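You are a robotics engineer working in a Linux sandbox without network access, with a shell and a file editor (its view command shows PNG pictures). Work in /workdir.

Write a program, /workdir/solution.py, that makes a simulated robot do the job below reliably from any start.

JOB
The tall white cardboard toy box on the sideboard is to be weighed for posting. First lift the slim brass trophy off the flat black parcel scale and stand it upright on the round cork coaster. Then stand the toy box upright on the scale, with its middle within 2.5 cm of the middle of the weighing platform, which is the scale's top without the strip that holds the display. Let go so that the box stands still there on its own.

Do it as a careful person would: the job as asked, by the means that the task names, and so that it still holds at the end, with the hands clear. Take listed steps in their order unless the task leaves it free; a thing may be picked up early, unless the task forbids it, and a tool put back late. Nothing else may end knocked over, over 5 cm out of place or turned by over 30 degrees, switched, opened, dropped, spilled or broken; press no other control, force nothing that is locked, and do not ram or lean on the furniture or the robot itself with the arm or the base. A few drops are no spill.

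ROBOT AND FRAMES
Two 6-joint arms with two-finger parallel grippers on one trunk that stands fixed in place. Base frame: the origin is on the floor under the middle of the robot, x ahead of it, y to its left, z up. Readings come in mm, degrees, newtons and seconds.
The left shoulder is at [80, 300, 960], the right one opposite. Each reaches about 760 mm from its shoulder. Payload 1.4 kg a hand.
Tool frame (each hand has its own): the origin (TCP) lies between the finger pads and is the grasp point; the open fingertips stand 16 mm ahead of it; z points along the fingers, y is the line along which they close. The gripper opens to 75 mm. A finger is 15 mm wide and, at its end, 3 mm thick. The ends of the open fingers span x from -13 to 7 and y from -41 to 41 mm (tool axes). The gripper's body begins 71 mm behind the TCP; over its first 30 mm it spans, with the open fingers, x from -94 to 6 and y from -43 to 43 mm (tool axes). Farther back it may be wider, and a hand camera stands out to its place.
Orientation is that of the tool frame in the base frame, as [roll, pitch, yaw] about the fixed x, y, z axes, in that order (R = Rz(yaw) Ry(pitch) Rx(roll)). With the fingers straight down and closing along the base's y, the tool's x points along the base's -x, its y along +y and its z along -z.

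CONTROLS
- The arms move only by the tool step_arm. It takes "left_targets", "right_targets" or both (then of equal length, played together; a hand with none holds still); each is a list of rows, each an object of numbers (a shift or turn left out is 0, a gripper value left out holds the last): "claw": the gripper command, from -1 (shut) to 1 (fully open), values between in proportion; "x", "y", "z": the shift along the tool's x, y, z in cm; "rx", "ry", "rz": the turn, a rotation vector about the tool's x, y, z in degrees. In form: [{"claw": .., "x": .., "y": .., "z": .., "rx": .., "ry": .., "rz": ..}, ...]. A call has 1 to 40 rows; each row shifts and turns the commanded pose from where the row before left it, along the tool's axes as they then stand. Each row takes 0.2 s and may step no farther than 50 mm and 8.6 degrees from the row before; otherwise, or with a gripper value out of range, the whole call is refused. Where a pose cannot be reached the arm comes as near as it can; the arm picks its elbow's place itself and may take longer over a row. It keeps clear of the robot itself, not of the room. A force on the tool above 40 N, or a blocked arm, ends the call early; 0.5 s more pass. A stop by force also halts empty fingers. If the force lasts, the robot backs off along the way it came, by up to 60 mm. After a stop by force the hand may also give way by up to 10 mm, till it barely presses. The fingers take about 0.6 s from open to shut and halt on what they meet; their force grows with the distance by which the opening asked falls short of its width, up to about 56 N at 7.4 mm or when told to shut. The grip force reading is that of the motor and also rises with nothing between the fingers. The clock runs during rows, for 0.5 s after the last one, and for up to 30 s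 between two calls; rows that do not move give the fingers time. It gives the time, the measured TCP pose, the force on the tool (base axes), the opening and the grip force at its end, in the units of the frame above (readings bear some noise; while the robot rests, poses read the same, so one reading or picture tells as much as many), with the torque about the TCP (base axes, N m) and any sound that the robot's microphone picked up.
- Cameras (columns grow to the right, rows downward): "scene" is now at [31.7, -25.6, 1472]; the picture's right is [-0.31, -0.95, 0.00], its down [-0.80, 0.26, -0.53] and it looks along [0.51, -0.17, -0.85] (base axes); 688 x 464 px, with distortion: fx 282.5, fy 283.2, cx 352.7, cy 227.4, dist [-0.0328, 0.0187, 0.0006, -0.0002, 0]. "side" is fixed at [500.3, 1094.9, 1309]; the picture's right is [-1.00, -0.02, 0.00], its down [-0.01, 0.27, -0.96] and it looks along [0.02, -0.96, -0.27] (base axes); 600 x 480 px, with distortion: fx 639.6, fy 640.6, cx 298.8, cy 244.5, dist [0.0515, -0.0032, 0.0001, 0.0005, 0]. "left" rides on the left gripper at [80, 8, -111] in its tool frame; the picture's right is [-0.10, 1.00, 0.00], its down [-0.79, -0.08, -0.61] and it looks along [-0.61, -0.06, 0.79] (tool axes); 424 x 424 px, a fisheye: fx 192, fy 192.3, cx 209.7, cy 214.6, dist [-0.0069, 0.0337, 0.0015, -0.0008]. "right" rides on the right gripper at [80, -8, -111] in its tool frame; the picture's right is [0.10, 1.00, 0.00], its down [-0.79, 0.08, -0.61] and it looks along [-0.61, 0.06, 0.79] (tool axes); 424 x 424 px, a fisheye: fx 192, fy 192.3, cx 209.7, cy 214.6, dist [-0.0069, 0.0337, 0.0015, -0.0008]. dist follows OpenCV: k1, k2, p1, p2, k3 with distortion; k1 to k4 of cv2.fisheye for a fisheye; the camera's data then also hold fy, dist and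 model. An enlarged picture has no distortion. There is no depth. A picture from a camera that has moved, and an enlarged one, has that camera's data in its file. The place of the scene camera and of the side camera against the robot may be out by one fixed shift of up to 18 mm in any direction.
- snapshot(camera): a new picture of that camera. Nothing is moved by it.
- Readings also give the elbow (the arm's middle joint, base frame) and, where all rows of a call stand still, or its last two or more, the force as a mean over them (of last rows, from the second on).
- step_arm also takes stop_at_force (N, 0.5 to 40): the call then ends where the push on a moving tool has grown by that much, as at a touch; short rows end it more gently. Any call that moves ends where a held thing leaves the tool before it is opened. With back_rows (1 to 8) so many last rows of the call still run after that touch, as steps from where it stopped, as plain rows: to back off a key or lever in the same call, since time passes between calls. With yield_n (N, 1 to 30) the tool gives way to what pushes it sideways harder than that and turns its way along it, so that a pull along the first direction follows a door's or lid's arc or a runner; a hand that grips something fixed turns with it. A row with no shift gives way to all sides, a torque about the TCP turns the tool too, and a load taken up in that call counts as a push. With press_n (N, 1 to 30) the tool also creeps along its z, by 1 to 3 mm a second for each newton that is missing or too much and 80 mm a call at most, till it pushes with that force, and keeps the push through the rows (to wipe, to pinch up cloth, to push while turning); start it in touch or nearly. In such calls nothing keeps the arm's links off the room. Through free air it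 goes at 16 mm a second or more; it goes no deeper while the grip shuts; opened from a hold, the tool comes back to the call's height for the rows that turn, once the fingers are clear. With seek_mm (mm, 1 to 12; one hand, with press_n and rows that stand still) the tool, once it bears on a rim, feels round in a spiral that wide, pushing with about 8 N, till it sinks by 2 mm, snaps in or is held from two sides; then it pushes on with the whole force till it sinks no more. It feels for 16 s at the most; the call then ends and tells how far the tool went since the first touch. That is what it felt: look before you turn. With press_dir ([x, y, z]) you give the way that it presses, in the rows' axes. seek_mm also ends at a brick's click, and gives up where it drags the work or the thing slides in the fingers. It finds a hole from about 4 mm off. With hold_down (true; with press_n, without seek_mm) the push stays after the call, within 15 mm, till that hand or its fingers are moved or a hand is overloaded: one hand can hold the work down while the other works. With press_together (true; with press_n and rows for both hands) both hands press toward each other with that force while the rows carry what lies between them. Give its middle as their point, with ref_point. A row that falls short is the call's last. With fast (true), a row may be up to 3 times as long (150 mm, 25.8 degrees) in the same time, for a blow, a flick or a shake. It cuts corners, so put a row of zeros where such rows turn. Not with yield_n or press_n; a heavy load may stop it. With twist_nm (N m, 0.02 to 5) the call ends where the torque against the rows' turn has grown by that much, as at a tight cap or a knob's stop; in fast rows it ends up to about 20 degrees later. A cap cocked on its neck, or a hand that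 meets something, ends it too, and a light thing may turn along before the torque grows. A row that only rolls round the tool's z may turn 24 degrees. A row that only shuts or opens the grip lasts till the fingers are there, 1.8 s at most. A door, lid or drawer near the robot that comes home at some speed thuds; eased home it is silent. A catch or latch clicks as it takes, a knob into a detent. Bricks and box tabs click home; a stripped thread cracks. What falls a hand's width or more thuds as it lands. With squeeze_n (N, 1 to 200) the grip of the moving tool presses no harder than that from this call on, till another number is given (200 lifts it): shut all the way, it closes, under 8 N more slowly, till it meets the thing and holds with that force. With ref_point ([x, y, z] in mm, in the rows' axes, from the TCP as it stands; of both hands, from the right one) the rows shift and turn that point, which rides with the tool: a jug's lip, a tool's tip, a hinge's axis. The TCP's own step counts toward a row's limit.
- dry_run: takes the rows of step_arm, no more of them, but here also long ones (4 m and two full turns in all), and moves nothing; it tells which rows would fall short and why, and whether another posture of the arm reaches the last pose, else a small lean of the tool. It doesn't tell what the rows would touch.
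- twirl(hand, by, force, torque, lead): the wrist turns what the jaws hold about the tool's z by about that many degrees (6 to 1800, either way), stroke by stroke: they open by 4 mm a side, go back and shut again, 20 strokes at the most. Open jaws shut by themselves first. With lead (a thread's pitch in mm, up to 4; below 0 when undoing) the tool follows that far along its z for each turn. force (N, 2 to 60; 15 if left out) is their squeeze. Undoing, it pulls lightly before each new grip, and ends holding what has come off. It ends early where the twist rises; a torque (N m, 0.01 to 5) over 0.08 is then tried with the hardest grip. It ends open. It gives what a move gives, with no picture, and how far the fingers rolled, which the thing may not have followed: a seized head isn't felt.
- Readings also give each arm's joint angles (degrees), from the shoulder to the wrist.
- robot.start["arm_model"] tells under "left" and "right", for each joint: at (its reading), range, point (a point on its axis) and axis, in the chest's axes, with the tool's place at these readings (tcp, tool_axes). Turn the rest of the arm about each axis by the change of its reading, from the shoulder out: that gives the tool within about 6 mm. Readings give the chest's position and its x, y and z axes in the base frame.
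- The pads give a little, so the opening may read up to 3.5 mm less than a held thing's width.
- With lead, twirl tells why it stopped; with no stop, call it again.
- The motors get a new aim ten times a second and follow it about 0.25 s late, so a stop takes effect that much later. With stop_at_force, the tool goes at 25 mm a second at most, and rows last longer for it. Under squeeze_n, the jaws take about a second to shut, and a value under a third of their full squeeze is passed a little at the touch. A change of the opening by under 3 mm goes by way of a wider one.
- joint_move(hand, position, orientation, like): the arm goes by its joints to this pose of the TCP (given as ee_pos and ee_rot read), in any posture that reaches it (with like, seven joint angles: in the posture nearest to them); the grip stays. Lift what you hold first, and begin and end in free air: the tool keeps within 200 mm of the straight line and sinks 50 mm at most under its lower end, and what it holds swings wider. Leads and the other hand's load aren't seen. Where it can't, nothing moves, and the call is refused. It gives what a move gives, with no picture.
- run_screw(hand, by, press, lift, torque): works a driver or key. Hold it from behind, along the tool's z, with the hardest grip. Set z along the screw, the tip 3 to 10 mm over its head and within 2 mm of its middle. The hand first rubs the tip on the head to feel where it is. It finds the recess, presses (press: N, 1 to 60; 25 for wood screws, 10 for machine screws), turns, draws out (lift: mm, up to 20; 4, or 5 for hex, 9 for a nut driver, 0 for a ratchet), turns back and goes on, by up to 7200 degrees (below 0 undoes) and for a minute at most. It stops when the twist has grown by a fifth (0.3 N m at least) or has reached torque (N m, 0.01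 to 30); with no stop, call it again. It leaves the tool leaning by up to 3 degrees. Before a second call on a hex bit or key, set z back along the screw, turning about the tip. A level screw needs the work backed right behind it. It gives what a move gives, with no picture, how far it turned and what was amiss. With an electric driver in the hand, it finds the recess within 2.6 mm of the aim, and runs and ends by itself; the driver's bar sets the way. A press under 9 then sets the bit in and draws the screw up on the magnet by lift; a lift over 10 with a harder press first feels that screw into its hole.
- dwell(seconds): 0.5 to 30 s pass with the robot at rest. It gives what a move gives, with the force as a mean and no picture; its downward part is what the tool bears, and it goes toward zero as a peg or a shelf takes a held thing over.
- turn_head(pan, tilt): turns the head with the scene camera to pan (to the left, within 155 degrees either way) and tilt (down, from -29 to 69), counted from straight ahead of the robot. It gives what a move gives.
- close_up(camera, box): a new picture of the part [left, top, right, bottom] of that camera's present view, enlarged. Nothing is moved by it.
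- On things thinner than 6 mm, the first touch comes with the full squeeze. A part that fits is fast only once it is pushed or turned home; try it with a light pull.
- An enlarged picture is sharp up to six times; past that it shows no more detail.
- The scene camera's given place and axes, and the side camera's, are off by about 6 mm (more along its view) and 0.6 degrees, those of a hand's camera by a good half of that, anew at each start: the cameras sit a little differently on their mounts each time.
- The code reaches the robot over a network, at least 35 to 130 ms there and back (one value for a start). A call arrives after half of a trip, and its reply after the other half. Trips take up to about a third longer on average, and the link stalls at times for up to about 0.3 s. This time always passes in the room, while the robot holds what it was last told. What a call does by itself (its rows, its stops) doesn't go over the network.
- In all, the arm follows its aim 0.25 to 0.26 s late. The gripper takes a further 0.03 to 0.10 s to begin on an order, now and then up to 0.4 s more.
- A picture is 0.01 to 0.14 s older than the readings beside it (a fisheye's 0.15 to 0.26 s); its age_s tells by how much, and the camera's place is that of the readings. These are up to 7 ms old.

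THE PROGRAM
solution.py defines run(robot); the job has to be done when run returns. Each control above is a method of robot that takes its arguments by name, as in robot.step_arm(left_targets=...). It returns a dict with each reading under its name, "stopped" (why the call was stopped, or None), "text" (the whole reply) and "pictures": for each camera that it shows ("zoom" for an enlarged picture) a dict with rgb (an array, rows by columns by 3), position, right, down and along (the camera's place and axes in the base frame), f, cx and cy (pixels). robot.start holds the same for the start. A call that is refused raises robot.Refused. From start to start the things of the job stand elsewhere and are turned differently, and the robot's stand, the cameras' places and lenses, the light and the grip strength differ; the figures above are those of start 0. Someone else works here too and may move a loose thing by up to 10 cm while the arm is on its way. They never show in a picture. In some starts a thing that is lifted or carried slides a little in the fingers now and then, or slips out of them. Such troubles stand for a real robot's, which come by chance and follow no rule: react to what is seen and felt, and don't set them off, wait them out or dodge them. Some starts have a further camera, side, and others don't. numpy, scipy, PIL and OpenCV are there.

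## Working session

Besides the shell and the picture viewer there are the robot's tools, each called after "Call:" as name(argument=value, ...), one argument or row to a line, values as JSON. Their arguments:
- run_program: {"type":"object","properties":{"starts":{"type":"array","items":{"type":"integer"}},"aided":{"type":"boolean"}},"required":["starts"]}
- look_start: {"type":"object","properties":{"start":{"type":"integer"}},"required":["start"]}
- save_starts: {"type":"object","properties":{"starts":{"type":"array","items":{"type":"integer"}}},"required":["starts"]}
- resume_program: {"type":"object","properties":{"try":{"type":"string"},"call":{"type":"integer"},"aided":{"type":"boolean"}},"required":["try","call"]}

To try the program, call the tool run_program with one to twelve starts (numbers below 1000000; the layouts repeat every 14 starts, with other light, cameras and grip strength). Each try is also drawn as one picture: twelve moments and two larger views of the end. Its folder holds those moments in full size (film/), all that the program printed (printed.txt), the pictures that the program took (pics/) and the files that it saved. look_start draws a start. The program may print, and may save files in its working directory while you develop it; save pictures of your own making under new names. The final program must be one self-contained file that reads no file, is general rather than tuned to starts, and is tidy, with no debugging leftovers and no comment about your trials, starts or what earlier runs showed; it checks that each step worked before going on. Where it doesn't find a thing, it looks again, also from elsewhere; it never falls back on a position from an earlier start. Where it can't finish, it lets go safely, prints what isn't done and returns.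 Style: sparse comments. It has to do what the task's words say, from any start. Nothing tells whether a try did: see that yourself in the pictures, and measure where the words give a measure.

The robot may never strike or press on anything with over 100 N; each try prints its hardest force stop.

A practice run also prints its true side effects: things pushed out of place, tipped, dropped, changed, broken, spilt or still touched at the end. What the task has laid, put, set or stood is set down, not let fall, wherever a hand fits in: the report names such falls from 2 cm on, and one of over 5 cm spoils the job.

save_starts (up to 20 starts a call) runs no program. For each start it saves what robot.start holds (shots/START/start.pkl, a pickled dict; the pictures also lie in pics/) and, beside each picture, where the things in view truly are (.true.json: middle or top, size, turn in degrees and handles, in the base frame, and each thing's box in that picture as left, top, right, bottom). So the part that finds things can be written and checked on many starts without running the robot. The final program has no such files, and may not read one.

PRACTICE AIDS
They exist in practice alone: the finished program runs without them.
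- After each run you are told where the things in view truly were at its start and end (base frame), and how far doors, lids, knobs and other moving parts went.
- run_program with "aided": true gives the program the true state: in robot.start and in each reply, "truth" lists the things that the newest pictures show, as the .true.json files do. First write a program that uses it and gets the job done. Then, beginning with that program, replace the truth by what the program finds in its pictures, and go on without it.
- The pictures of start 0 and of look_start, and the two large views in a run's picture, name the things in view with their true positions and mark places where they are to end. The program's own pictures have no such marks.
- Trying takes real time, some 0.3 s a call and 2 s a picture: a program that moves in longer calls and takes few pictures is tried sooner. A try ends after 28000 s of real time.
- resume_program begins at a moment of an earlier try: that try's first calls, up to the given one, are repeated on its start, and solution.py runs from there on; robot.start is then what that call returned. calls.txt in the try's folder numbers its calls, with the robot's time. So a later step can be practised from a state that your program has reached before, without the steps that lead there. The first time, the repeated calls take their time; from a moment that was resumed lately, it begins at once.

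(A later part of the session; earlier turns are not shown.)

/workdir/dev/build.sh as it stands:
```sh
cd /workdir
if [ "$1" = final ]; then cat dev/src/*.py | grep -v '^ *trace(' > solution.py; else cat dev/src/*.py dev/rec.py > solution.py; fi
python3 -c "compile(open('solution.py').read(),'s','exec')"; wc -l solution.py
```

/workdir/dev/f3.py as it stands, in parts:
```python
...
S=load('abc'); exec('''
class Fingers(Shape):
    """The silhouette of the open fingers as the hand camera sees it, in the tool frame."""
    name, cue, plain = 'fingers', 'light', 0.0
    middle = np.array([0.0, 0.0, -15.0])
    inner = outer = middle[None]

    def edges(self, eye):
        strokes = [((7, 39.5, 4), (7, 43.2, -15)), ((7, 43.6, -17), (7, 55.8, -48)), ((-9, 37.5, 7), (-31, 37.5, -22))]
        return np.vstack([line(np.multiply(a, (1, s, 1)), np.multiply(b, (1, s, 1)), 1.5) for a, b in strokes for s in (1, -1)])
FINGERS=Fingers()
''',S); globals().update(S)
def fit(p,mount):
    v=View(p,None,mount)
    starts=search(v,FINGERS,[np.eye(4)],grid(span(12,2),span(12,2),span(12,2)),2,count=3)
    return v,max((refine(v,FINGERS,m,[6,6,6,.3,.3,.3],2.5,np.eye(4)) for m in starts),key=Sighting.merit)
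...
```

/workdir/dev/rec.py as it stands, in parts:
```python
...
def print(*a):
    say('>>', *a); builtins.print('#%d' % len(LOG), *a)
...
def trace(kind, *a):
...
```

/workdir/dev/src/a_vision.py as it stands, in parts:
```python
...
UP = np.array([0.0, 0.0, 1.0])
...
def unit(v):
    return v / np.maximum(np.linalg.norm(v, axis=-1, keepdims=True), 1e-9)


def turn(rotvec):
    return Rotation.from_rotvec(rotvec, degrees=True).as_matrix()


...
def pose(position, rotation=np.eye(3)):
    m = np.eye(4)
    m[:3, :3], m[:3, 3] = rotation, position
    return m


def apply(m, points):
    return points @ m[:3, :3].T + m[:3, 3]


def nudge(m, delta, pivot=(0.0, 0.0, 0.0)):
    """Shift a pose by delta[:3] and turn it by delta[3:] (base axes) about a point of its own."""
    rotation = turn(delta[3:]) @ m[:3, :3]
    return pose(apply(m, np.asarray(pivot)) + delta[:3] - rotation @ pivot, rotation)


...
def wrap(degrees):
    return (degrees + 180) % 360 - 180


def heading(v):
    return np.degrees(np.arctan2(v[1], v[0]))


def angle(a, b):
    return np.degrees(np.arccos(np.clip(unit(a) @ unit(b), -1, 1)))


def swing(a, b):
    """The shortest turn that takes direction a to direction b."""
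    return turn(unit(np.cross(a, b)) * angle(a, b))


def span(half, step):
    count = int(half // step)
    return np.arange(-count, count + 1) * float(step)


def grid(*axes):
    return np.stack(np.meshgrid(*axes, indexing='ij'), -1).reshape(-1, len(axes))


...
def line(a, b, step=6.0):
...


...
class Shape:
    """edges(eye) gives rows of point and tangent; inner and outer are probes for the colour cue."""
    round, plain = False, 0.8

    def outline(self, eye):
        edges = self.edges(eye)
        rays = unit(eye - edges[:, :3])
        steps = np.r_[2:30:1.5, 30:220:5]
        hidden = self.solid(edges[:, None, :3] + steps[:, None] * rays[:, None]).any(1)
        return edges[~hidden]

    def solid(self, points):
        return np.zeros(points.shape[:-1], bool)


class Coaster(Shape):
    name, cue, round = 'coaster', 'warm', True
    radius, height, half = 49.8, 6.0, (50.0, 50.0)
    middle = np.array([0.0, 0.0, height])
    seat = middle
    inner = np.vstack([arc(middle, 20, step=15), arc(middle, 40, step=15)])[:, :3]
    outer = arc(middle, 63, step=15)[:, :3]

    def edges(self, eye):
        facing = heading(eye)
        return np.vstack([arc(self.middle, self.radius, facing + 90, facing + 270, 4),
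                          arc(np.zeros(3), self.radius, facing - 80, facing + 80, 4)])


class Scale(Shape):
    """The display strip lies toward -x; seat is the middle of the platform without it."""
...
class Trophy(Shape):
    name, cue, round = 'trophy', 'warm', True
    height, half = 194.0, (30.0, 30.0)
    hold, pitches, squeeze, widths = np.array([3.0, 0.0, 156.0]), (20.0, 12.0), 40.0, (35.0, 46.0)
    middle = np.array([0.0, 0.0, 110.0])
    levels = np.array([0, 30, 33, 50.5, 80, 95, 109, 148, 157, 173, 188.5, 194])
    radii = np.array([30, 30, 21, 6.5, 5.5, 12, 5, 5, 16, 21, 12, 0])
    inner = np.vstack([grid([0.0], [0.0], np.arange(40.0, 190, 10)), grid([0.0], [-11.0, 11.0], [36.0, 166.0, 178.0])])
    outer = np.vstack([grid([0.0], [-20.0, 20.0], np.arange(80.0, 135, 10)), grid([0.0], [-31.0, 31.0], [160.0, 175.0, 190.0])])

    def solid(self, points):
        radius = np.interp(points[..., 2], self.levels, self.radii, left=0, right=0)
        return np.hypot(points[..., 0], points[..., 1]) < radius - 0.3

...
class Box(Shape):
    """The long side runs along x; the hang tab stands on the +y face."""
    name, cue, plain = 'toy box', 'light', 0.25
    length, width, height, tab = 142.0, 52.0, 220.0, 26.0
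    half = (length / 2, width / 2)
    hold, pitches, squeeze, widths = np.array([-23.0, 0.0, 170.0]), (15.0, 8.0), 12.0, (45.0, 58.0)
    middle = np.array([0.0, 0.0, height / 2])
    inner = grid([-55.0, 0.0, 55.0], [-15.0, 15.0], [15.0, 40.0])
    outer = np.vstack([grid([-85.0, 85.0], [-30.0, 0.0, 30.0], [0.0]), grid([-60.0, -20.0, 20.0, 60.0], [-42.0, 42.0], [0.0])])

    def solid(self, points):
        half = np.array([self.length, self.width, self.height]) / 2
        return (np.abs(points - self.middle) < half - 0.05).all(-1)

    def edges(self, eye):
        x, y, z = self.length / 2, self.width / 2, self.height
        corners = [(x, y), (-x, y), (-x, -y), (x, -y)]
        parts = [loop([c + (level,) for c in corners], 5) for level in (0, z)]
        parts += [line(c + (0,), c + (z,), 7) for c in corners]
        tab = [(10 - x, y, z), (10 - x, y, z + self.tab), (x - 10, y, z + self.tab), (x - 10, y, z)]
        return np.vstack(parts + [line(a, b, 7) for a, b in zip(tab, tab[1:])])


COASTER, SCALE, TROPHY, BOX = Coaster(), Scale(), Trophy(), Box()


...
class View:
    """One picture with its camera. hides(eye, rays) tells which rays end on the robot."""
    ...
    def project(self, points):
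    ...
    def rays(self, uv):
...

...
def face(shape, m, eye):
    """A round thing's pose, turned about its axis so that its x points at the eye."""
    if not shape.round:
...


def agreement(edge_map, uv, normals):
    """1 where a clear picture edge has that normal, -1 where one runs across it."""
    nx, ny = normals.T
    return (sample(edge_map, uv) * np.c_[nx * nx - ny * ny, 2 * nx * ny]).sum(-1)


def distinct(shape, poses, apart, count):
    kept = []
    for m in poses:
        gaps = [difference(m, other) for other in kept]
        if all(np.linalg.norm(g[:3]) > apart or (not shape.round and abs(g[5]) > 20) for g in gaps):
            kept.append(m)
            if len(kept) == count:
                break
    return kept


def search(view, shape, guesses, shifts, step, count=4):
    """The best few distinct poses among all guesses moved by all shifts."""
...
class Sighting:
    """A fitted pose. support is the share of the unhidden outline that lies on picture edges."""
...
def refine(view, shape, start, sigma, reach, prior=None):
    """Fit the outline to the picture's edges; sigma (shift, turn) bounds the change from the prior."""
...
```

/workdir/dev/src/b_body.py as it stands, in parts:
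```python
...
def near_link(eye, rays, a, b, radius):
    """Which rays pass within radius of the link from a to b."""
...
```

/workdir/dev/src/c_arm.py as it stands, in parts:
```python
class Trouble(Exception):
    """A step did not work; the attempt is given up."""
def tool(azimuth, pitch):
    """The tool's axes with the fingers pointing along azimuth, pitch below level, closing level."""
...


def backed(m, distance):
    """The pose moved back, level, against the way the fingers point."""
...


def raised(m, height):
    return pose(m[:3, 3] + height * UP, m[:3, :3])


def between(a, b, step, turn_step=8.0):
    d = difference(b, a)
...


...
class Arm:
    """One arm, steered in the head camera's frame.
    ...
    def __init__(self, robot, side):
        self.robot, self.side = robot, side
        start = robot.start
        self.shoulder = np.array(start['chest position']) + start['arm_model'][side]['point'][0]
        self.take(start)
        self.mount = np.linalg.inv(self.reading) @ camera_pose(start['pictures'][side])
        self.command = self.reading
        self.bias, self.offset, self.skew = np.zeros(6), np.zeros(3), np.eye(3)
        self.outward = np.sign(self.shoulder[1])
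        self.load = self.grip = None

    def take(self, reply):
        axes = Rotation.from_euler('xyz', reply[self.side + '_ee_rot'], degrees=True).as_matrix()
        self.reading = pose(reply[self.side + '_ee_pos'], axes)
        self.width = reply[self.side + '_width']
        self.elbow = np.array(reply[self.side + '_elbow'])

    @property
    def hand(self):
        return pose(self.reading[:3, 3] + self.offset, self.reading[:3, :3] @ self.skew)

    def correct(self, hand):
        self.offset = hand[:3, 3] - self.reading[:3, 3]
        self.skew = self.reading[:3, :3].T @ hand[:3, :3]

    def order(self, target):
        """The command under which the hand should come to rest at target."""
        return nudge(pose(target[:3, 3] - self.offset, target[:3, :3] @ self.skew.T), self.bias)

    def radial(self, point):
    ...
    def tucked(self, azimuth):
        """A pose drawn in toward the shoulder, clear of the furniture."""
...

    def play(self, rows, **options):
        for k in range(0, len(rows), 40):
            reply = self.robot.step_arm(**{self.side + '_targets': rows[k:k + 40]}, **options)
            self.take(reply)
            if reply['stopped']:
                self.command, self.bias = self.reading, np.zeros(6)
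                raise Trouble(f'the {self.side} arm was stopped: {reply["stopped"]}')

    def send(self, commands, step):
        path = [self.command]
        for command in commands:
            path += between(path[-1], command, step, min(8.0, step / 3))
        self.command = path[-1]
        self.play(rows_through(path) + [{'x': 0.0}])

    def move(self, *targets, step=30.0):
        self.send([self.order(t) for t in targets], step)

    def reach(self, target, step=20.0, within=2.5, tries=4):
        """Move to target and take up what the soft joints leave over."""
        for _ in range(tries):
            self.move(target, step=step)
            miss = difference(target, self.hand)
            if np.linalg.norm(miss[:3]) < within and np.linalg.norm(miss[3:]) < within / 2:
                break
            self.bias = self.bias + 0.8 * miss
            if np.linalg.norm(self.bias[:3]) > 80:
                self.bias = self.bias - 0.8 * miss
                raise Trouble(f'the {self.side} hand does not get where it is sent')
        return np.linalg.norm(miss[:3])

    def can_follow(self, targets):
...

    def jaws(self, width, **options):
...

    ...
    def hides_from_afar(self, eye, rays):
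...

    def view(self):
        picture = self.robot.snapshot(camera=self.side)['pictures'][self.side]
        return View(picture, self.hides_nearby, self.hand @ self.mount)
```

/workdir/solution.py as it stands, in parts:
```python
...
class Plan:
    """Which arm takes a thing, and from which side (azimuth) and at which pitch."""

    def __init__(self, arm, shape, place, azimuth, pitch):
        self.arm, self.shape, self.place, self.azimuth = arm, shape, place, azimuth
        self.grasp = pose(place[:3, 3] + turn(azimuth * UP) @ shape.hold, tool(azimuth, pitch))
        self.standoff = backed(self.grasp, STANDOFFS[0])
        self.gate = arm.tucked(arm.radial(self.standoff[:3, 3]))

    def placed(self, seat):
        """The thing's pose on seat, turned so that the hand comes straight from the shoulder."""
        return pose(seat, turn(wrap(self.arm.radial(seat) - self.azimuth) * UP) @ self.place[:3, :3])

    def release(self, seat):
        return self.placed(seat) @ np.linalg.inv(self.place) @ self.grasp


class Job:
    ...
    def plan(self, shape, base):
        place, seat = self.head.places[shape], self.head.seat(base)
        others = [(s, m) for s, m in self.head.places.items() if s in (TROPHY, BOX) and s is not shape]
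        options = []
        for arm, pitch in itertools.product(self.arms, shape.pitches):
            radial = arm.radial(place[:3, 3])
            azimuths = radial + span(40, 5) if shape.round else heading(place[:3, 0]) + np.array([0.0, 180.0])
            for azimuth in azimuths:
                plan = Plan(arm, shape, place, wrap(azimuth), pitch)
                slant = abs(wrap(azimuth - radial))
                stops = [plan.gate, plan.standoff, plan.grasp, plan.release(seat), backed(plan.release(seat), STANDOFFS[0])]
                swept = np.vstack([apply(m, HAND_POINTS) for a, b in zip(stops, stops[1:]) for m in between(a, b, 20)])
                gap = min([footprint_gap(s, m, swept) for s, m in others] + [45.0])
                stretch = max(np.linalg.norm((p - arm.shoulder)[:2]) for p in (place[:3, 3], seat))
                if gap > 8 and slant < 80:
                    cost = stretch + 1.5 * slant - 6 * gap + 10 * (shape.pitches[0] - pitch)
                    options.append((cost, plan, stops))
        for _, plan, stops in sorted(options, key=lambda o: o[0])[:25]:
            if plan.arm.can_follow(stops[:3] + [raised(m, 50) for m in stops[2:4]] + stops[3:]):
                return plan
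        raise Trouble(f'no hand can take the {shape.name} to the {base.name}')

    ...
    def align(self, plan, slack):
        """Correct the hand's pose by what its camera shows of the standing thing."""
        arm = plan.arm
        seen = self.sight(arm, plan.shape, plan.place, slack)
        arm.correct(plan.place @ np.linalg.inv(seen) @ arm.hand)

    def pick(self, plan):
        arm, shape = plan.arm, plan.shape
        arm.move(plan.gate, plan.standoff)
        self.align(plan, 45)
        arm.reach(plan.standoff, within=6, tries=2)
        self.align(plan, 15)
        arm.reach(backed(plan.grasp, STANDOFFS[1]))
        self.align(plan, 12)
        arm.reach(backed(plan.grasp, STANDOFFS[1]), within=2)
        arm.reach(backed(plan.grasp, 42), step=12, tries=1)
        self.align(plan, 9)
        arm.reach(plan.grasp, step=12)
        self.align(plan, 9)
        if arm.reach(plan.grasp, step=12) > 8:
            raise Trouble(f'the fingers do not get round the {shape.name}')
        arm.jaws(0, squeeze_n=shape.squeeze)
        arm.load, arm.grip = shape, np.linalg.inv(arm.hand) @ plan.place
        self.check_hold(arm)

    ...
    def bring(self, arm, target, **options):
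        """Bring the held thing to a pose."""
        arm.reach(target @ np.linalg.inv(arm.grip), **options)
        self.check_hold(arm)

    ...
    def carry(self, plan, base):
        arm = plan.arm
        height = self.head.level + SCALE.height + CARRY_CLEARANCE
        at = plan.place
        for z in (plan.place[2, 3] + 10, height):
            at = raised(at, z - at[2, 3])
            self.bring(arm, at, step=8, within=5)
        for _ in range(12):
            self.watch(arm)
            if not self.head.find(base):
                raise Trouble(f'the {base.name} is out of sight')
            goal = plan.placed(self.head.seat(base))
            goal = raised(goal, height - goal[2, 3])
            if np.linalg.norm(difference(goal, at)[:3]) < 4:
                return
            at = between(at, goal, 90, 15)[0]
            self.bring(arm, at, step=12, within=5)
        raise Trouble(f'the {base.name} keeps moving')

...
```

View /tmp/a.png

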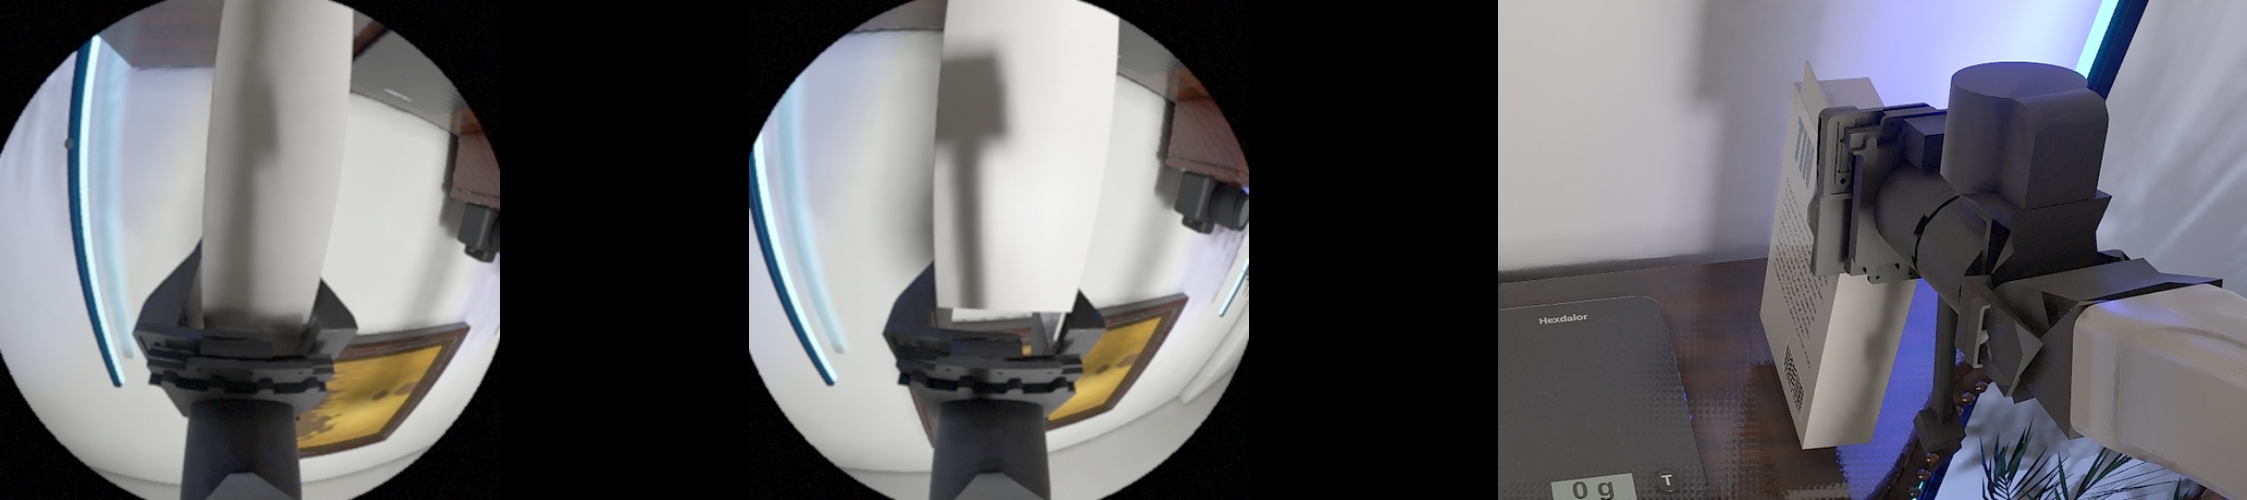

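```bash
cd /workdir; python3 - <<'E'
def sub(path, pairs):
    s=open(path).read()
    for a,b in pairs:
        assert s.count(a)==1,(path,a,s.count(a))
        s=s.replace(a,b)
    open(path,'w').write(s)
sub('dev/src/a_vision.py',[
("    round, plain = False, 0.8\n","    round, plain, enough = False, 0.8, 0.4\n"),
("radius, height, half = 49.8,","radius, height, half = 49.5,"),
("    hold, pitches, squeeze, widths = np.array([3.0, 0.0, 156.0]), (20.0, 12.0), 40.0, (35.0, 46.0)\n",
 "    hold, slide, pitches = np.array([8.0, 0.0, 154.0]), 13.0, (20.0, 12.0)\n    squeeze, widths = 40.0, (35.0, 46.0)\n"),
("    name, cue, plain = 'toy box', 'light', 0.25\n","    name, cue, plain, enough = 'toy box', 'light', 0.25, 0.55\n"),
("    hold, pitches, squeeze, widths = np.array([-23.0, 0.0, 170.0]), (15.0, 8.0), 12.0, (45.0, 58.0)\n",
 "    hold, slide, pitches = np.array([-25.0, 0.0, 145.0]), 45.0, (8.0, 12.0)\n    squeeze, widths = 20.0, (45.0, 58.0)\n"),
("COASTER, SCALE, TROPHY, BOX = Coaster(), Scale(), Trophy(), Box()\n",
'''class Fingers(Shape):
    """The silhouette of the open fingers as their own hand's camera sees it, in the tool frame."""
    name, cue, plain = 'fingers', 'light', 0.0
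    middle = np.array([0.0, 0.0, -15.0])
    inner = outer = middle[None]
    strokes = np.array([[(8, 39.5, 7), (8, 43.2, -12)], [(8, 43.6, -14), (8, 55.8, -45)], [(-8, 37.5, 10), (-30, 37.5, -19)]])

    def edges(self, eye):
        return np.vstack([line(a, b, 1.5) for side in (1, -1) for a, b in self.strokes * [1, side, 1]])


COASTER, SCALE, TROPHY, BOX, FINGERS = Coaster(), Scale(), Trophy(), Box(), Fingers()
FLAT, TALL = (COASTER, SCALE), (TROPHY, BOX)
'''),
("def span(half, step):",'''def lean(m):
    return angle(m[:3, 2], UP)


def upright(m):
    return pose(m[:3, 3], swing(m[:3, 2], UP) @ m[:3, :3])


def raised(m, height):
    return pose(m[:3, 3] + height * UP, m[:3, :3])


def at_height(m, z):
    return raised(m, z - m[2, 3])


def apart(a, b):
    """The level distance between two poses."""
    return np.linalg.norm(a[:2, 3] - b[:2, 3])


def span(half, step):'''),
("def distinct(shape, poses, apart, count):","def distinct(shape, poses, spacing, count):"),
("np.linalg.norm(g[:3]) > apart or (not shape.round and abs(g[5]) > 20)","np.linalg.norm(g[:3]) > spacing or (not shape.round and abs(g[5]) > 20)"),
("def agreement(edge_map",'''def unspun(shape, m, like):
    """A round thing's pose, with the turn about its axis taken from another pose."""
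    return pose(m[:3, 3], swing(like[:3, 2], m[:3, 2]) @ like[:3, :3]) if shape.round else m


def agreement(edge_map'''),
])
open('dev/src/a_vision.py','a').write('''

def best_fit(view, shape, starts, sigma, reach, prior=None):
    return max((refine(view, shape, m, sigma, reach, prior) for m in starts), key=Sighting.merit)
''')
sub('dev/src/c_arm.py',[
('''def raised(m, height):
    return pose(m[:3, 3] + height * UP, m[:3, :3])


''',''),
("        self.command = self.reading\n        self.bias, self.offset","        self.mount_support = FINGERS.enough\n        self.command = self.reading\n        self.bias, self.offset"),
("        self.load = self.grip = None\n","        self.load = self.grip = self.unloaded_bias = None\n"),
('''            if reply['stopped']:
                self.command, self.bias = self.reading, np.zeros(6)
                raise Trouble(f'the {self.side} arm was stopped: {reply["stopped"]}')
''','''            if reply['stopped']:
                self.command, self.bias = self.reading, np.zeros(6)
            self.check_width()
            if reply['stopped']:
                raise Trouble(f'the {self.side} arm was stopped: {reply["stopped"]}')

    def check_width(self):
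        shape = self.load
        if shape and not shape.widths[0] < self.width < shape.widths[1]:
            self.load = None
            raise Trouble(f'the {shape.name} is not between the fingers')
'''),
('''    def correct(self, hand):''','''    @property
    def held(self):
        return self.hand @ self.grip

    def correct(self, hand):'''),
('''            self.bias = self.bias + 0.8 * miss
            if np.linalg.norm(self.bias[:3]) > 80:
                self.bias = self.bias - 0.8 * miss
                raise Trouble(f'the {self.side} hand does not get where it is sent')
''','''            bias = self.bias + 0.8 * miss
            if np.linalg.norm(bias[:3]) > 90 or np.linalg.norm(bias[3:]) > 18:
                raise Trouble(f'the {self.side} hand does not get where it is sent')
            self.bias = bias
'''),
('''    def view(self):
        picture = self.robot.snapshot(camera=self.side)['pictures'][self.side]
''','''    def calibrate(self, picture):
        """Find the camera's true place on the hand from the open fingers in its picture."""
        view = View(picture, camera=self.mount)
        starts = search(view, FINGERS, [np.eye(4)], grid(*[span(12, 2)] * 3), 2, count=3)
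        best = best_fit(view, FINGERS, starts, [6, 6, 6, 0.3, 0.3, 0.3], 2.5, np.eye(4))
        trace('mount', '%.2f' % best.support, best.pose[:3, 3])
        if best.support > self.mount_support:
            self.mount, self.mount_support = np.linalg.inv(best.pose) @ self.mount, best.support

    def view(self):
        picture = self.robot.snapshot(camera=self.side)['pictures'][self.side]
        if self.width > 73 and self.mount_support < 0.85:
            self.calibrate(picture)
'''),
])
E
cat > dev/src/d_eyes.py <<'E'


# ---------------------------------------------------------------- the head camera

AREA = grid(np.arange(360.0, 830, 7), span(490, 7), [0.0])
GAZES = [(-8, 47), (-25, 42), (12, 42), (-8, 58)]
LEANS = [turn(a * UP) @ [tilt, 0.0, 0.0] for tilt in (5, 10, 15) for a in range(0, 360, 30)]


def footprint_gap(shape, m, points):
    """The least level distance from the thing's footprint to any of the points; 0 inside it."""
    local = apply(np.linalg.inv(m), np.atleast_2d(points))[:, :2]
    if shape.round:
        return max(np.linalg.norm(local, axis=1).min() - shape.half[0], 0.0)
    return np.linalg.norm(np.maximum(np.abs(local) - shape.half, 0), axis=1).min()


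def meets(shape, m, eye, rays):
    """Which rays pass through the thing."""
    middle = apply(m, shape.middle)
    met = near_link(eye, rays, m[:3, 3], apply(m, shape.height * UP), np.linalg.norm(shape.half) + 10)
    local = np.linalg.inv(m)
    depths = np.linalg.norm(middle - eye) + span(140, 4)
    met[met] = shape.solid(apply(local, eye) + depths[:, None] * (rays[met] @ local[:3, :3].T)[:, None]).any(1)
    return met


class Head:
    """Keeps where each thing is, in the head camera's frame; level is the sideboard's top."""

    def __init__(self, robot, arms):
        self.robot, self.arms = robot, arms
        self.places = {}
        self.level = self.wide = None

    def gaze(self, pan, tilt):
        self.robot.turn_head(pan=pan, tilt=tilt)
        self.robot.dwell(seconds=0.5)
        self.wide = View(self.robot.snapshot(camera='scene')['pictures']['scene'])

    def hider(self, things=()):
        def hides(eye, rays):
            masks = [arm.hides_from_afar(eye, rays) for arm in self.arms]
            return np.any(masks + [meets(s, self.places[s], eye, rays) for s in things], axis=0)
        return hides

    def in_front_of(self, shape, m):
        def distance(s, place):
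            return np.linalg.norm(apply(place, s.middle) - self.wide.eye)
        return [s for s in TALL if s is not shape and s in self.places and distance(s, self.places[s]) < distance(shape, m)]

    def close_up(self, points, things=()):
        uv = self.wide.project(points)
        low = np.clip(uv.min(0), 0, self.wide.size - 60)
        high = np.clip(uv.max(0), low + 60, self.wide.size)
        reply = self.robot.close_up(camera='scene', box=[int(v) for v in (*low, *high)])
        return View(reply['pictures']['zoom'], self.hider(things))

    def zoom(self, shape, m, below=10.0):
        corners = grid(*[(-h - 35, h + 35) for h in shape.half], (-below, shape.height + 35))
        return self.close_up(apply(m, corners), self.in_front_of(shape, m))

    def obscured(self, shape):
        m, eye = self.places[shape], self.wide.eye
        points = apply(m, shape.outline(apply(np.linalg.inv(m), eye))[:, :3])
        return self.hider(self.in_front_of(shape, m))(eye, unit(points - eye)).mean() > 0.5

    def confirm(self, shape, guess, leaning=False):
        """The standing thing's pose, if a close-up shows it near the guess."""
        view = self.zoom(shape, guess)
        if leaning:
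            guesses = [nudge(upright(guess), np.r_[0, 0, 0, tilt], shape.middle) for tilt in LEANS]
            starts = search(view, shape, guesses, grid(span(30, 3), span(30, 3), [0.0]), 3)
            best = best_fit(view, shape, starts, [15, 15, 4, 3, 3, 10], 5)
        else:
            starts = search(view, shape, [guess], grid(span(15, 3), span(15, 3), [0.0]), 3, count=2)
            sigma = [25, 25, 25 if self.level is None else 8, 0.7, 0.7, 10]
            best = best_fit(view, shape, starts, sigma, 5, face(shape, guess, view.eye))
        trace('confirm', shape, view, best)
        if best.support > shape.enough and best.seen > 0.3 and (best.contrast > 0.15 or best.support > shape.enough + 0.15):
            return self.grounded(shape, best.pose)
        return None

    def candidates(self, shape):
        levels = np.arange(700.0, 1000, 45) if self.level is None else [self.level + 9 * (shape in TALL)]
        yaws = [0.0] if shape.round else np.arange(-90.0, 90, 12) if shape is BOX else np.arange(-180.0, 180, 9)
        view = self.close_up(np.vstack([AREA + np.mean(levels) * UP, [AREA[:, 0].max(), 0.0, np.mean(levels) + 250]]))
        starts = search(view, shape, [pose(z * UP, turn(yaw * UP)) for z in levels for yaw in yaws], AREA, 7, count=12)
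        if shape is BOX:
            starts += [m @ pose(np.zeros(3), turn(180 * UP)) for m in starts]
        sigma = [25, 25, 40 if self.level is None else 8, 0.1, 0.1, 10]
        fits = sorted((refine(view, shape, m, sigma, 10) for m in starts), key=Sighting.merit, reverse=True)
        trace('candidates', shape, view, *fits[:4])
        return distinct(shape, [fit.pose for fit in fits], 15, 3)

    def sightings(self, shape):
        if shape in self.places:
            yield self.confirm(shape, self.places[shape])
        guesses = self.candidates(shape)
        for leaning in (False, True)[:1 + (shape in TALL)]:
            for guess in guesses:
                yield self.confirm(shape, guess, leaning)

    def find(self, shape):
        """Look for a standing thing where it was last seen, then all over the sideboard."""
        m = next((m for m in self.sightings(shape) if m is not None), None)
        if m is not None:
            self.places[shape] = m
        return m is not None

    def grounded(self, shape, m):
        """The pose slid along the line of sight onto whatever the thing stands on."""
        if lean(m) > 4:
            return m
        if self.level is None:
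            self.level = m[2, 3]
        bases = [s for s in FLAT if shape in TALL and s in self.places]
        height = self.level + sum(s.height for s in bases if footprint_gap(s, self.places[s], m[:3, 3]) == 0)
        sight = apply(m, shape.middle) - self.wide.eye
        return upright(pose(m[:3, 3] + sight * (height - m[2, 3]) / sight[2], m[:3, :3]))

    def survey(self):
        """Find all four things in one gaze, turning the head if one of them doesn't show."""
        for gaze in ([None] if self.wide else []) + GAZES:
            if gaze:
                self.gaze(*gaze)
            missing = next((shape for shape in FLAT + TALL if not self.find(shape)), None)
            if missing is None:
                return
        raise Trouble(f'cannot see the {missing.name} standing on the sideboard')

    def has_moved(self, shape):
        m = self.confirm(shape, self.places[shape], lean(self.places[shape]) > 4)
        return not self.obscured(shape) if m is None else apart(m, self.places[shape]) > 10

    def watch(self, shape, expected):
        """The held thing's pose, which may lie well below the expected one; None if it doesn't show."""
        view = self.zoom(shape, expected, below=60.0)
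        across = unit(np.cross(expected[:3, 3] - view.eye, UP))
        shifts = grid(span(24, 3), np.arange(-72.0, 25, 3)) @ [across, UP]
        guesses = [nudge(expected, np.r_[0, 0, 0, tilt * expected[:3, 1]], shape.hold) for tilt in span(16, 4)]
        starts = [face(shape, expected, view.eye)] + search(view, shape, guesses, shifts, 3, count=3)
        best = best_fit(view, shape, starts, [6, 6, 5, 2, 2, 3], 5)
        trace('watch', shape, view, best)
        return unspun(shape, best.pose, expected) if best.support > shape.enough and best.seen > 0.2 else None

    def seat(self, base):
        return apply(self.places[base], base.seat)
E
cat > dev/src/e_job.py <<'E'


# ---------------------------------------------------------------- the job

STEPS = ((TROPHY, COASTER), (BOX, SCALE))
TOLERANCE = 14.0
STANDOFF = 130.0
CARRY_CLEARANCE = 16.0
ATTEMPTS = 9
HAND_POINTS = np.array([(0, side * y, z) for side in (1, -1)
                        for y, z in ((41, 16), (52, -30), (66, -65), (66, -100), (35, -150), (35, -200))], float)


class Plan:
    """Which arm takes a thing, and from which side (azimuth) and at which pitch."""

    def __init__(self, arm, shape, base, place, azimuth, pitch):
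        self.arm, self.shape, self.base, self.azimuth = arm, shape, base, azimuth
        if shape.round:
            place = pose(place[:3, 3], swing(UP, place[:3, 2]) @ turn(azimuth * UP))
        self.place = place
        self.grasp = pose(place[:3, 3], swing(UP, place[:3, 2])) @ pose(turn(azimuth * UP) @ shape.hold, tool(azimuth, pitch))
        self.standoff = backed(self.grasp, STANDOFF)
        self.gate = arm.tucked(arm.radial(self.standoff[:3, 3]))

    def placed(self, seat):
        """The thing's pose on seat, turned so that the hand comes straight from the shoulder."""
        return pose(seat, turn(wrap(self.arm.radial(seat) - self.azimuth) * UP) @ upright(self.place)[:3, :3])

    def release(self, seat):
        return self.placed(seat) @ np.linalg.inv(self.place) @ self.grasp


class Job:
    def __init__(self, robot):
        self.robot = robot
        self.arms = [Arm(robot, 'right'), Arm(robot, 'left')]
        self.head = Head(robot, self.arms)

    def get_ready(self):
        for arm in self.arms:
            drawn_back = raised(arm.hand, 15)
            drawn_back[0, 3] = min(drawn_back[0, 3], 290.0)
            arm.move(drawn_back, arm.tucked(8 * arm.outward))

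    def plan(self, shape, base):
        place, seat = self.head.places[shape], self.head.seat(base)
        other = BOX if shape is TROPHY else TROPHY
        options = []
        for arm, pitch in itertools.product(self.arms, shape.pitches):
            radial = arm.radial(place[:3, 3])
            azimuths = radial + span(40, 5) if shape.round else heading(upright(place)[:3, 0]) + np.array([0.0, 180.0])
            for azimuth in azimuths:
                plan = Plan(arm, shape, base, place, wrap(azimuth), pitch)
                slant = abs(wrap(azimuth - radial))
                stops = [plan.gate, plan.standoff, plan.grasp, plan.release(seat), backed(plan.release(seat), STANDOFF)]
                swept = np.vstack([apply(m, HAND_POINTS) for a, b in zip(stops, stops[1:]) for m in between(a, b, 20)])
                gap = min(footprint_gap(other, self.head.places[other], swept), 45.0)
                stretch = max(np.linalg.norm((p - arm.shoulder)[:2]) for p in (place[:3, 3], seat))
                if gap > 8 and slant < 80:
                    options.append((stretch + 1.5 * slant - 6 * gap + 10 * abs(pitch - shape.pitches[0]), plan, stops))
        for _, plan, stops in sorted(options, key=lambda option: option[0])[:25]:
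            if plan.arm.can_follow(stops[:3] + [raised(m, 50) for m in stops[2:4]] + stops[3:]):
                return plan
        raise Trouble(f'no hand can take the {shape.name} to the {base.name}')

    def sight(self, arm, shape, expected, slack):
        """Where the hand camera sees the thing, within slack of where it is expected; else None."""
        view = arm.view()
        forward = unit(arm.hand[:3, 2] * [1, 1, 0])
        axes = np.array([forward, np.cross(UP, forward), UP])
        step = 5 if slack > 20 else 3
        guesses = [nudge(expected, np.r_[0, 0, 0, roll * forward], shape.middle) for roll in span(slack / 5, 3)]
        starts = search(view, shape, guesses, grid(span(slack, 2 * step), span(slack, step), span(slack, step)) @ axes, step)
        sigma = [slack / 2] * 3 + [max(slack / 10, 1.5)] * 3
        best = best_fit(view, shape, starts, sigma, 1.2 * step, face(shape, expected, view.eye))
        trace('sight', shape, view, best)
        return unspun(shape, best.pose, expected) if best.support > shape.enough and best.seen > 0.15 else None

    def align(self, plan, slack):
        """Correct the hand's pose by what its camera shows of the standing thing."""
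        seen = self.sight(plan.arm, plan.shape, plan.place, slack)
        if seen is None:
            raise Trouble(f'the {plan.shape.name} is not where the hand expects it')
        plan.arm.correct(plan.place @ np.linalg.inv(seen) @ plan.arm.hand)

    def approach(self, plan):
        arm, shape = plan.arm, plan.shape
        arm.move(plan.gate, plan.standoff)
        self.align(plan, 45)
        if self.head.has_moved(shape):
            raise Trouble(f'the {shape.name} has been moved')
        for distance, slack, step, tries in ((STANDOFF, 15, 20, 2), (85, 12, 20, 3), (85, 9, 20, 2), (42, 9, 12, 1), (0, 9, 12, 2)):
            arm.reach(backed(plan.grasp, distance), step=step, tries=tries)
            self.align(plan, slack)
        if arm.reach(plan.grasp, step=12, tries=3) > 8:
            raise Trouble(f'the fingers do not get round the {shape.name}')

    def grasp(self, plan):
        arm = plan.arm
        arm.jaws(0, squeeze_n=plan.shape.squeeze)
        arm.load, arm.grip, arm.unloaded_bias = plan.shape, np.linalg.inv(arm.hand) @ plan.place, arm.bias
        arm.check_width()
        self.check_hold(arm)

    def check_hold(self, arm):
        """Renew where the held thing is (head camera) and how it sits in the fingers (hand camera)."""
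        shape = arm.load
        watched = self.head.watch(shape, arm.held)
        sighted = self.sight(arm, shape, arm.held if watched is None else watched, 12)
        if watched is None and sighted is None:
            raise Trouble(f'the {shape.name} is not where it should be in the hand')
        arm.grip = np.linalg.inv(arm.hand) @ (watched if sighted is None else sighted)
        if watched is not None:
            arm.correct(watched @ np.linalg.inv(arm.grip))
        self.head.places[shape] = arm.held
        trace('grip', arm)
        if np.linalg.inv(arm.grip)[2, 3] > shape.hold[2] + shape.slide:
            raise Trouble(f'the {shape.name} has slid too far in the fingers')

    def bring(self, arm, target, **options):
        """Bring the held thing to a pose."""
        arm.reach(target @ np.linalg.inv(arm.grip), **options)

    def goal(self, plan):
        return plan.placed(self.head.seat(plan.base))

    def carry_height(self):
        return self.head.level + SCALE.height + CARRY_CLEARANCE

    def carry(self, plan):
        """Take the thing, low and upright, to just above its seat, looking at both after each stretch."""
        arm, base, height = plan.arm, plan.base, self.carry_height()
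        for _ in range(30):
            if not self.head.find(base) and not self.head.obscured(base):
                raise Trouble(f'the {base.name} is out of sight')
            at, goal = arm.held, self.goal(plan)
            above = at[2, 3] - goal[2, 3]
            if apart(at, goal) < 5 and above < 14 and lean(at) < 2.5:
                return
            if apart(at, goal) < 12 and above > 4:
                self.bring(arm, raised(goal, 9), step=6, tries=2)
            elif at[2, 3] < height - 7 or lean(at) > 5:
                self.bring(arm, at_height(upright(at), min(height, at[2, 3] + 20)), step=8, within=5, tries=3)
            else:
                target = between(at_height(at, height), at_height(goal, height), 90, 15)[0]
                target[0, 3] = min(target[0, 3], max(goal[0, 3], at[0, 3] + 1.4 * (target[0, 3] - at[0, 3])))
                self.bring(arm, target, step=12, within=5, tries=2)
            self.check_hold(arm)
        raise Trouble(f'the {plan.shape.name} does not come to rest over the {base.name}')

    def landing(self, plan):
        """The nearest safe place for the held thing: its seat, its old place or bare sideboard below it."""
        below = at_height(upright(plan.arm.held), self.head.level)
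        foot = apply(below, grid(*[np.linspace(-h, h, 5) for h in plan.shape.half], [0.0]))
        bare = all(footprint_gap(s, self.head.places[s], foot) > 8 for s in FLAT)
        return min([self.goal(plan), upright(plan.place)] + [below] * bare, key=lambda m: apart(m, below))

    def set_down(self, plan):
        """Lower the held thing until the hand stops sinking and no longer carries it."""
        arm, spot = plan.arm, self.landing(plan)
        if apart(arm.held, spot) > 12:
            for stop in (upright(arm.held), spot):
                self.bring(arm, at_height(stop, self.carry_height()), step=10, within=5)
        hand = raised(spot, -3) @ np.linalg.inv(arm.grip)
        arm.move(hand, step=4)
        arm.bias = arm.unloaded_bias
        for _ in range(16):
            before = arm.hand[2, 3]
            arm.move(hand, step=4)
            if before - arm.hand[2, 3] < 1.5 and arm.hand[2, 3] - hand[2, 3] > 6:
                self.head.places[plan.shape] = spot
                return
            hand = raised(hand, -5)
        raise Trouble(f'the {plan.shape.name} finds no footing')

    def let_go(self, arm):
        arm.load = None
        if arm.width < 70:
            arm.jaws(arm.width + 10)
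            arm.jaws(75)

    def withdraw(self, arm):
        arm.bias = np.zeros(6)
        room = np.linalg.norm((arm.hand[:3, 3] - arm.shoulder)[:2]) - 230
        arm.move(backed(arm.hand, np.clip(room, 0, STANDOFF)), step=15)
        arm.correct(arm.reading)
        arm.move(arm.tucked(arm.radial(arm.hand[:3, 3])), arm.tucked(8 * arm.outward))

    def transfer(self, shape, base):
        plan = self.plan(shape, base)
        arm = plan.arm
        trace('plan', plan)
        if self.attempt(self.approach, plan) and self.attempt(self.grasp, plan):
            self.attempt(self.carry, plan)
        for _ in range(2):
            if not arm.load or self.attempt(self.set_down, plan):
                break
        for step in (self.let_go, self.withdraw):
            self.attempt(step, arm) or self.attempt(step, arm)

    def attempt(self, step, *arguments):
        try:
            step(*arguments)
        except (Trouble, self.robot.Refused) as trouble:
            print(f'Trouble: {trouble}')
            return False
        return True

    def is_done(self, shape, base):
        place = self.head.places[shape]
        trace('miss', shape.name, place[:2, 3] - self.head.seat(base)[:2])
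        return apart(place, pose(self.head.seat(base))) < TOLERANCE and lean(place) < 4

    def do(self):
        """Work until a look with the hands clear shows both steps done; gives those that are not."""
        left = list(STEPS)
        self.attempt(self.get_ready)
        for tries_left in range(ATTEMPTS, -1, -1):
            if not self.attempt(self.head.survey):
                break
            left = [step for step in STEPS if not self.is_done(*step)]
            if not left or not tries_left or not self.attempt(self.transfer, *left[0]):
                break
        return left


def run(robot):
    left = Job(robot).do()
    for shape, base in left:
        print(f'Not done: the {shape.name} is not seen standing in the middle of the {base.name}.')
    if not left:
        print('Done: the trophy stands on the coaster and the toy box on the scale.')
E
sh dev/build.sh
```

```text
1077 solution.py
```

Call:
run_program(
  starts=[1,5],
  aided=true,
)

```text
start 1: the program ran to its end; ended at 132 s after 140 calls; force stops 0; side effects: none; picture: runs/009_start1/film.png
truly, at the start (base frame, mm): brass trophy middle [598.0, -80.0, 949.0], turned -90.0 degrees; coaster top [472.0, 136.0, 840.0], turned -16.0 degrees; toy robot box middle [570.0, -260.0, 958.0], turned 0.0 degrees; parcel scale pan top [598.0, -80.0, 852.0], turned -90.0 degrees; wooden souvenir block middle [500.0, 389.0, 897.0], turned -90.0 degrees; coaster middle [472.0, 136.0, 837.0], turned -16.0 degrees; keepsake chest drawer middle [637.0, 238.0, 857.0], slid to 0.0 (shut 0.0, open 90.0); parcel scale tare button middle [494.0, -135.0, 854.0], slid to -0.0 (shut 0.0, open 2.0); sideboard drawer middle [541.0, 158.0, 736.0], slid to 0.0 (shut 0.0, open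 195.0); keepsake chest middle [657.0, 238.0, 890.0], turned -90.0 degrees; keepsake chest lid middle [655.0, 238.0, 954.0], turned to -0.0 degrees (shut 0.0, open 92.0); camera middle [635.0, 194.0, 1011.0], turned -90.0 degrees; forest picture block middle [545.0, 597.0, 874.0], turned -90.0 degrees; parcel scale middle [580.0, -80.0, 843.0], turned -90.0 degrees; model ship middle [602.0, 680.0, 1036.0], turned -90.0 degrees; right light bar button middle [672.0, -493.0, 956.0], slid to -0.0 (shut 0.0, open 3.0)
truly, at the end (base frame, mm): brass trophy middle [469.0, 131.0, 937.0], turned -60.0 degrees; coaster top [472.0, 136.0, 840.0], turned -16.0 degrees; toy robot box middle [600.0, -79.0, 976.0], turned 23.0 degrees; parcel scale pan top [598.0, -80.0, 852.0], turned -90.0 degrees; wooden souvenir block middle [500.0, 389.0, 897.0], turned -90.0 degrees; parcel scale tare button middle [494.0, -135.0, 854.0], slid to -0.0 (shut 0.0, open 2.0); coaster middle [472.0, 136.0, 837.0], turned -16.0 degrees; keepsake chest lid middle [655.0, 238.0, 954.0], turned to -0.0 degrees (shut 0.0, open 92.0); camera middle [635.0, 194.0, 1011.0], turned -90.0 degrees; keepsake chest drawer middle [637.0, 238.0, 857.0], slid to 0.0 (shut 0.0, open 90.0); forest picture block middle [545.0, 597.0, 874.0], turned -90.0 degrees; keepsake chest middle [657.0, 238.0, 890.0], turned -90.0 degrees; right light bar button middle [672.0, -493.0, 956.0], slid to -0.0 (shut 0.0, open 3.0); parcel scale middle [580.0, -80.0, 843.0], turned -90.0 degrees; sideboard drawer middle [541.0, 158.0, 736.0], slid to 0.0 (shut 0.0, open 195.0); model ship middle [602.0, 680.0, 1036.0], turned -90.0 degrees
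truly, parts that move: keepsake chest drawer slides from 0 (shut) to 90 (open) mm: 0 at the start, 0 to 0 on the way, 0 at the end; parcel scale tare button slides from 0 (shut) to 2 (open) mm: -0 at the start, -0 to -0 on the way, -0 at the end; sideboard drawer slides from 0 (shut) to 195 (open) mm: 0 at the start, 0 to 0 on the way, 0 at the end; keepsake chest lid turns from 0 (shut) to 92 (open) degrees: -0 at the start, -0 to -0 on the way, -0 at the end; right light bar button slides from 0 (shut) to 3 (open) mm: -0 at the start, -0 to -0 on the way, -0 at the end
#140 Done: the trophy stands on the coaster and the toy box on the scale.
#140 cpu 19

start 5: the program ran to its end; ended at 426 s after 418 calls; force stops 0; side effects: none; picture: runs/009_start5/film.png
truly, at the start (base frame, mm): brass trophy middle [598.0, -80.0, 949.0], turned -90.0 degrees; coaster top [503.0, 131.0, 840.0], turned 165.0 degrees; toy robot box middle [570.0, -260.0, 958.0], turned 0.0 degrees; parcel scale pan top [598.0, -80.0, 852.0], turned -90.0 degrees; wooden souvenir block middle [500.0, 389.0, 897.0], turned -90.0 degrees; coaster middle [503.0, 131.0, 837.0], turned 165.0 degrees; keepsake chest drawer middle [637.0, 238.0, 857.0], slid to 0.0 (shut 0.0, open 90.0); parcel scale tare button middle [494.0, -135.0, 854.0], slid to -0.0 (shut 0.0, open 2.0); sideboard drawer middle [541.0, 158.0, 736.0], slid to 0.0 (shut 0.0, open 195.0); keepsake chest middle [657.0, 238.0, 890.0], turned -90.0 degrees; keepsake chest lid middle [655.0, 238.0, 954.0], turned to -0.0 degrees (shut 0.0, open 92.0); camera middle [635.0, 194.0, 1011.0], turned -90.0 degrees; forest picture block middle [545.0, 597.0, 874.0], turned -90.0 degrees; parcel scale middle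 [580.0, -80.0, 843.0], turned -90.0 degrees; model ship middle [602.0, 680.0, 1036.0], turned -90.0 degrees; right light bar button middle [672.0, -493.0, 956.0], slid to -0.0 (shut 0.0, open 3.0)
truly, at the end (base frame, mm): brass trophy middle [508.0, 126.0, 937.0], turned -59.0 degrees; coaster top [503.0, 131.0, 840.0], turned 165.0 degrees; toy robot box middle [600.0, -82.0, 976.0], turned 22.0 degrees; parcel scale pan top [598.0, -80.0, 852.0], turned -90.0 degrees; wooden souvenir block middle [500.0, 389.0, 897.0], turned -90.0 degrees; parcel scale tare button middle [494.0, -135.0, 854.0], slid to -0.0 (shut 0.0, open 2.0); coaster middle [503.0, 131.0, 837.0], turned 165.0 degrees; keepsake chest lid middle [655.0, 238.0, 954.0], turned to -0.0 degrees (shut 0.0, open 92.0); camera middle [635.0, 194.0, 1011.0], turned -90.0 degrees; keepsake chest drawer middle [637.0, 238.0, 857.0], slid to 0.0 (shut 0.0, open 90.0); forest picture block middle [545.0, 597.0, 874.0], turned -90.0 degrees; keepsake chest middle [657.0, 238.0, 890.0], turned -90.0 degrees; sideboard drawer middle [541.0, 158.0, 736.0], slid to 0.0 (shut 0.0, open 195.0); parcel scale middle [580.0, -80.0, 843.0], turned -90.0 degrees; model ship middle [602.0, 680.0, 1036.0], turned -90.0 degrees
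truly, parts that move: keepsake chest drawer slides from 0 (shut) to 90 (open) mm: 0 at the start, 0 to 0 on the way, 0 at the end; parcel scale tare button slides from 0 (shut) to 2 (open) mm: -0 at the start, -0 to -0 on the way, -0 at the end; sideboard drawer slides from 0 (shut) to 195 (open) mm: 0 at the start, 0 to 0 on the way, 0 at the end; keepsake chest lid turns from 0 (shut) to 92 (open) degrees: -0 at the start, -0 to -0 on the way, -0 at the end; right light bar button slides from 0 (shut) to 3 (open) mm: -0 at the start, -0 to -0 on the way, -0 at the end
#46 Trouble: the trophy has slid too far in the fingers
#93 Trouble: the trophy is not between the fingers
#140 Trouble: the trophy is not where it should be in the hand
#189 Trouble: the trophy has slid too far in the fingers
#229 Trouble: the trophy has slid too far in the fingers
#282 Trouble: the trophy has slid too far in the fingers
#283 Trouble: the trophy is not between the fingers
#418 Done: the trophy stands on the coaster and the toy box on the scale.
#418 cpu 37
```

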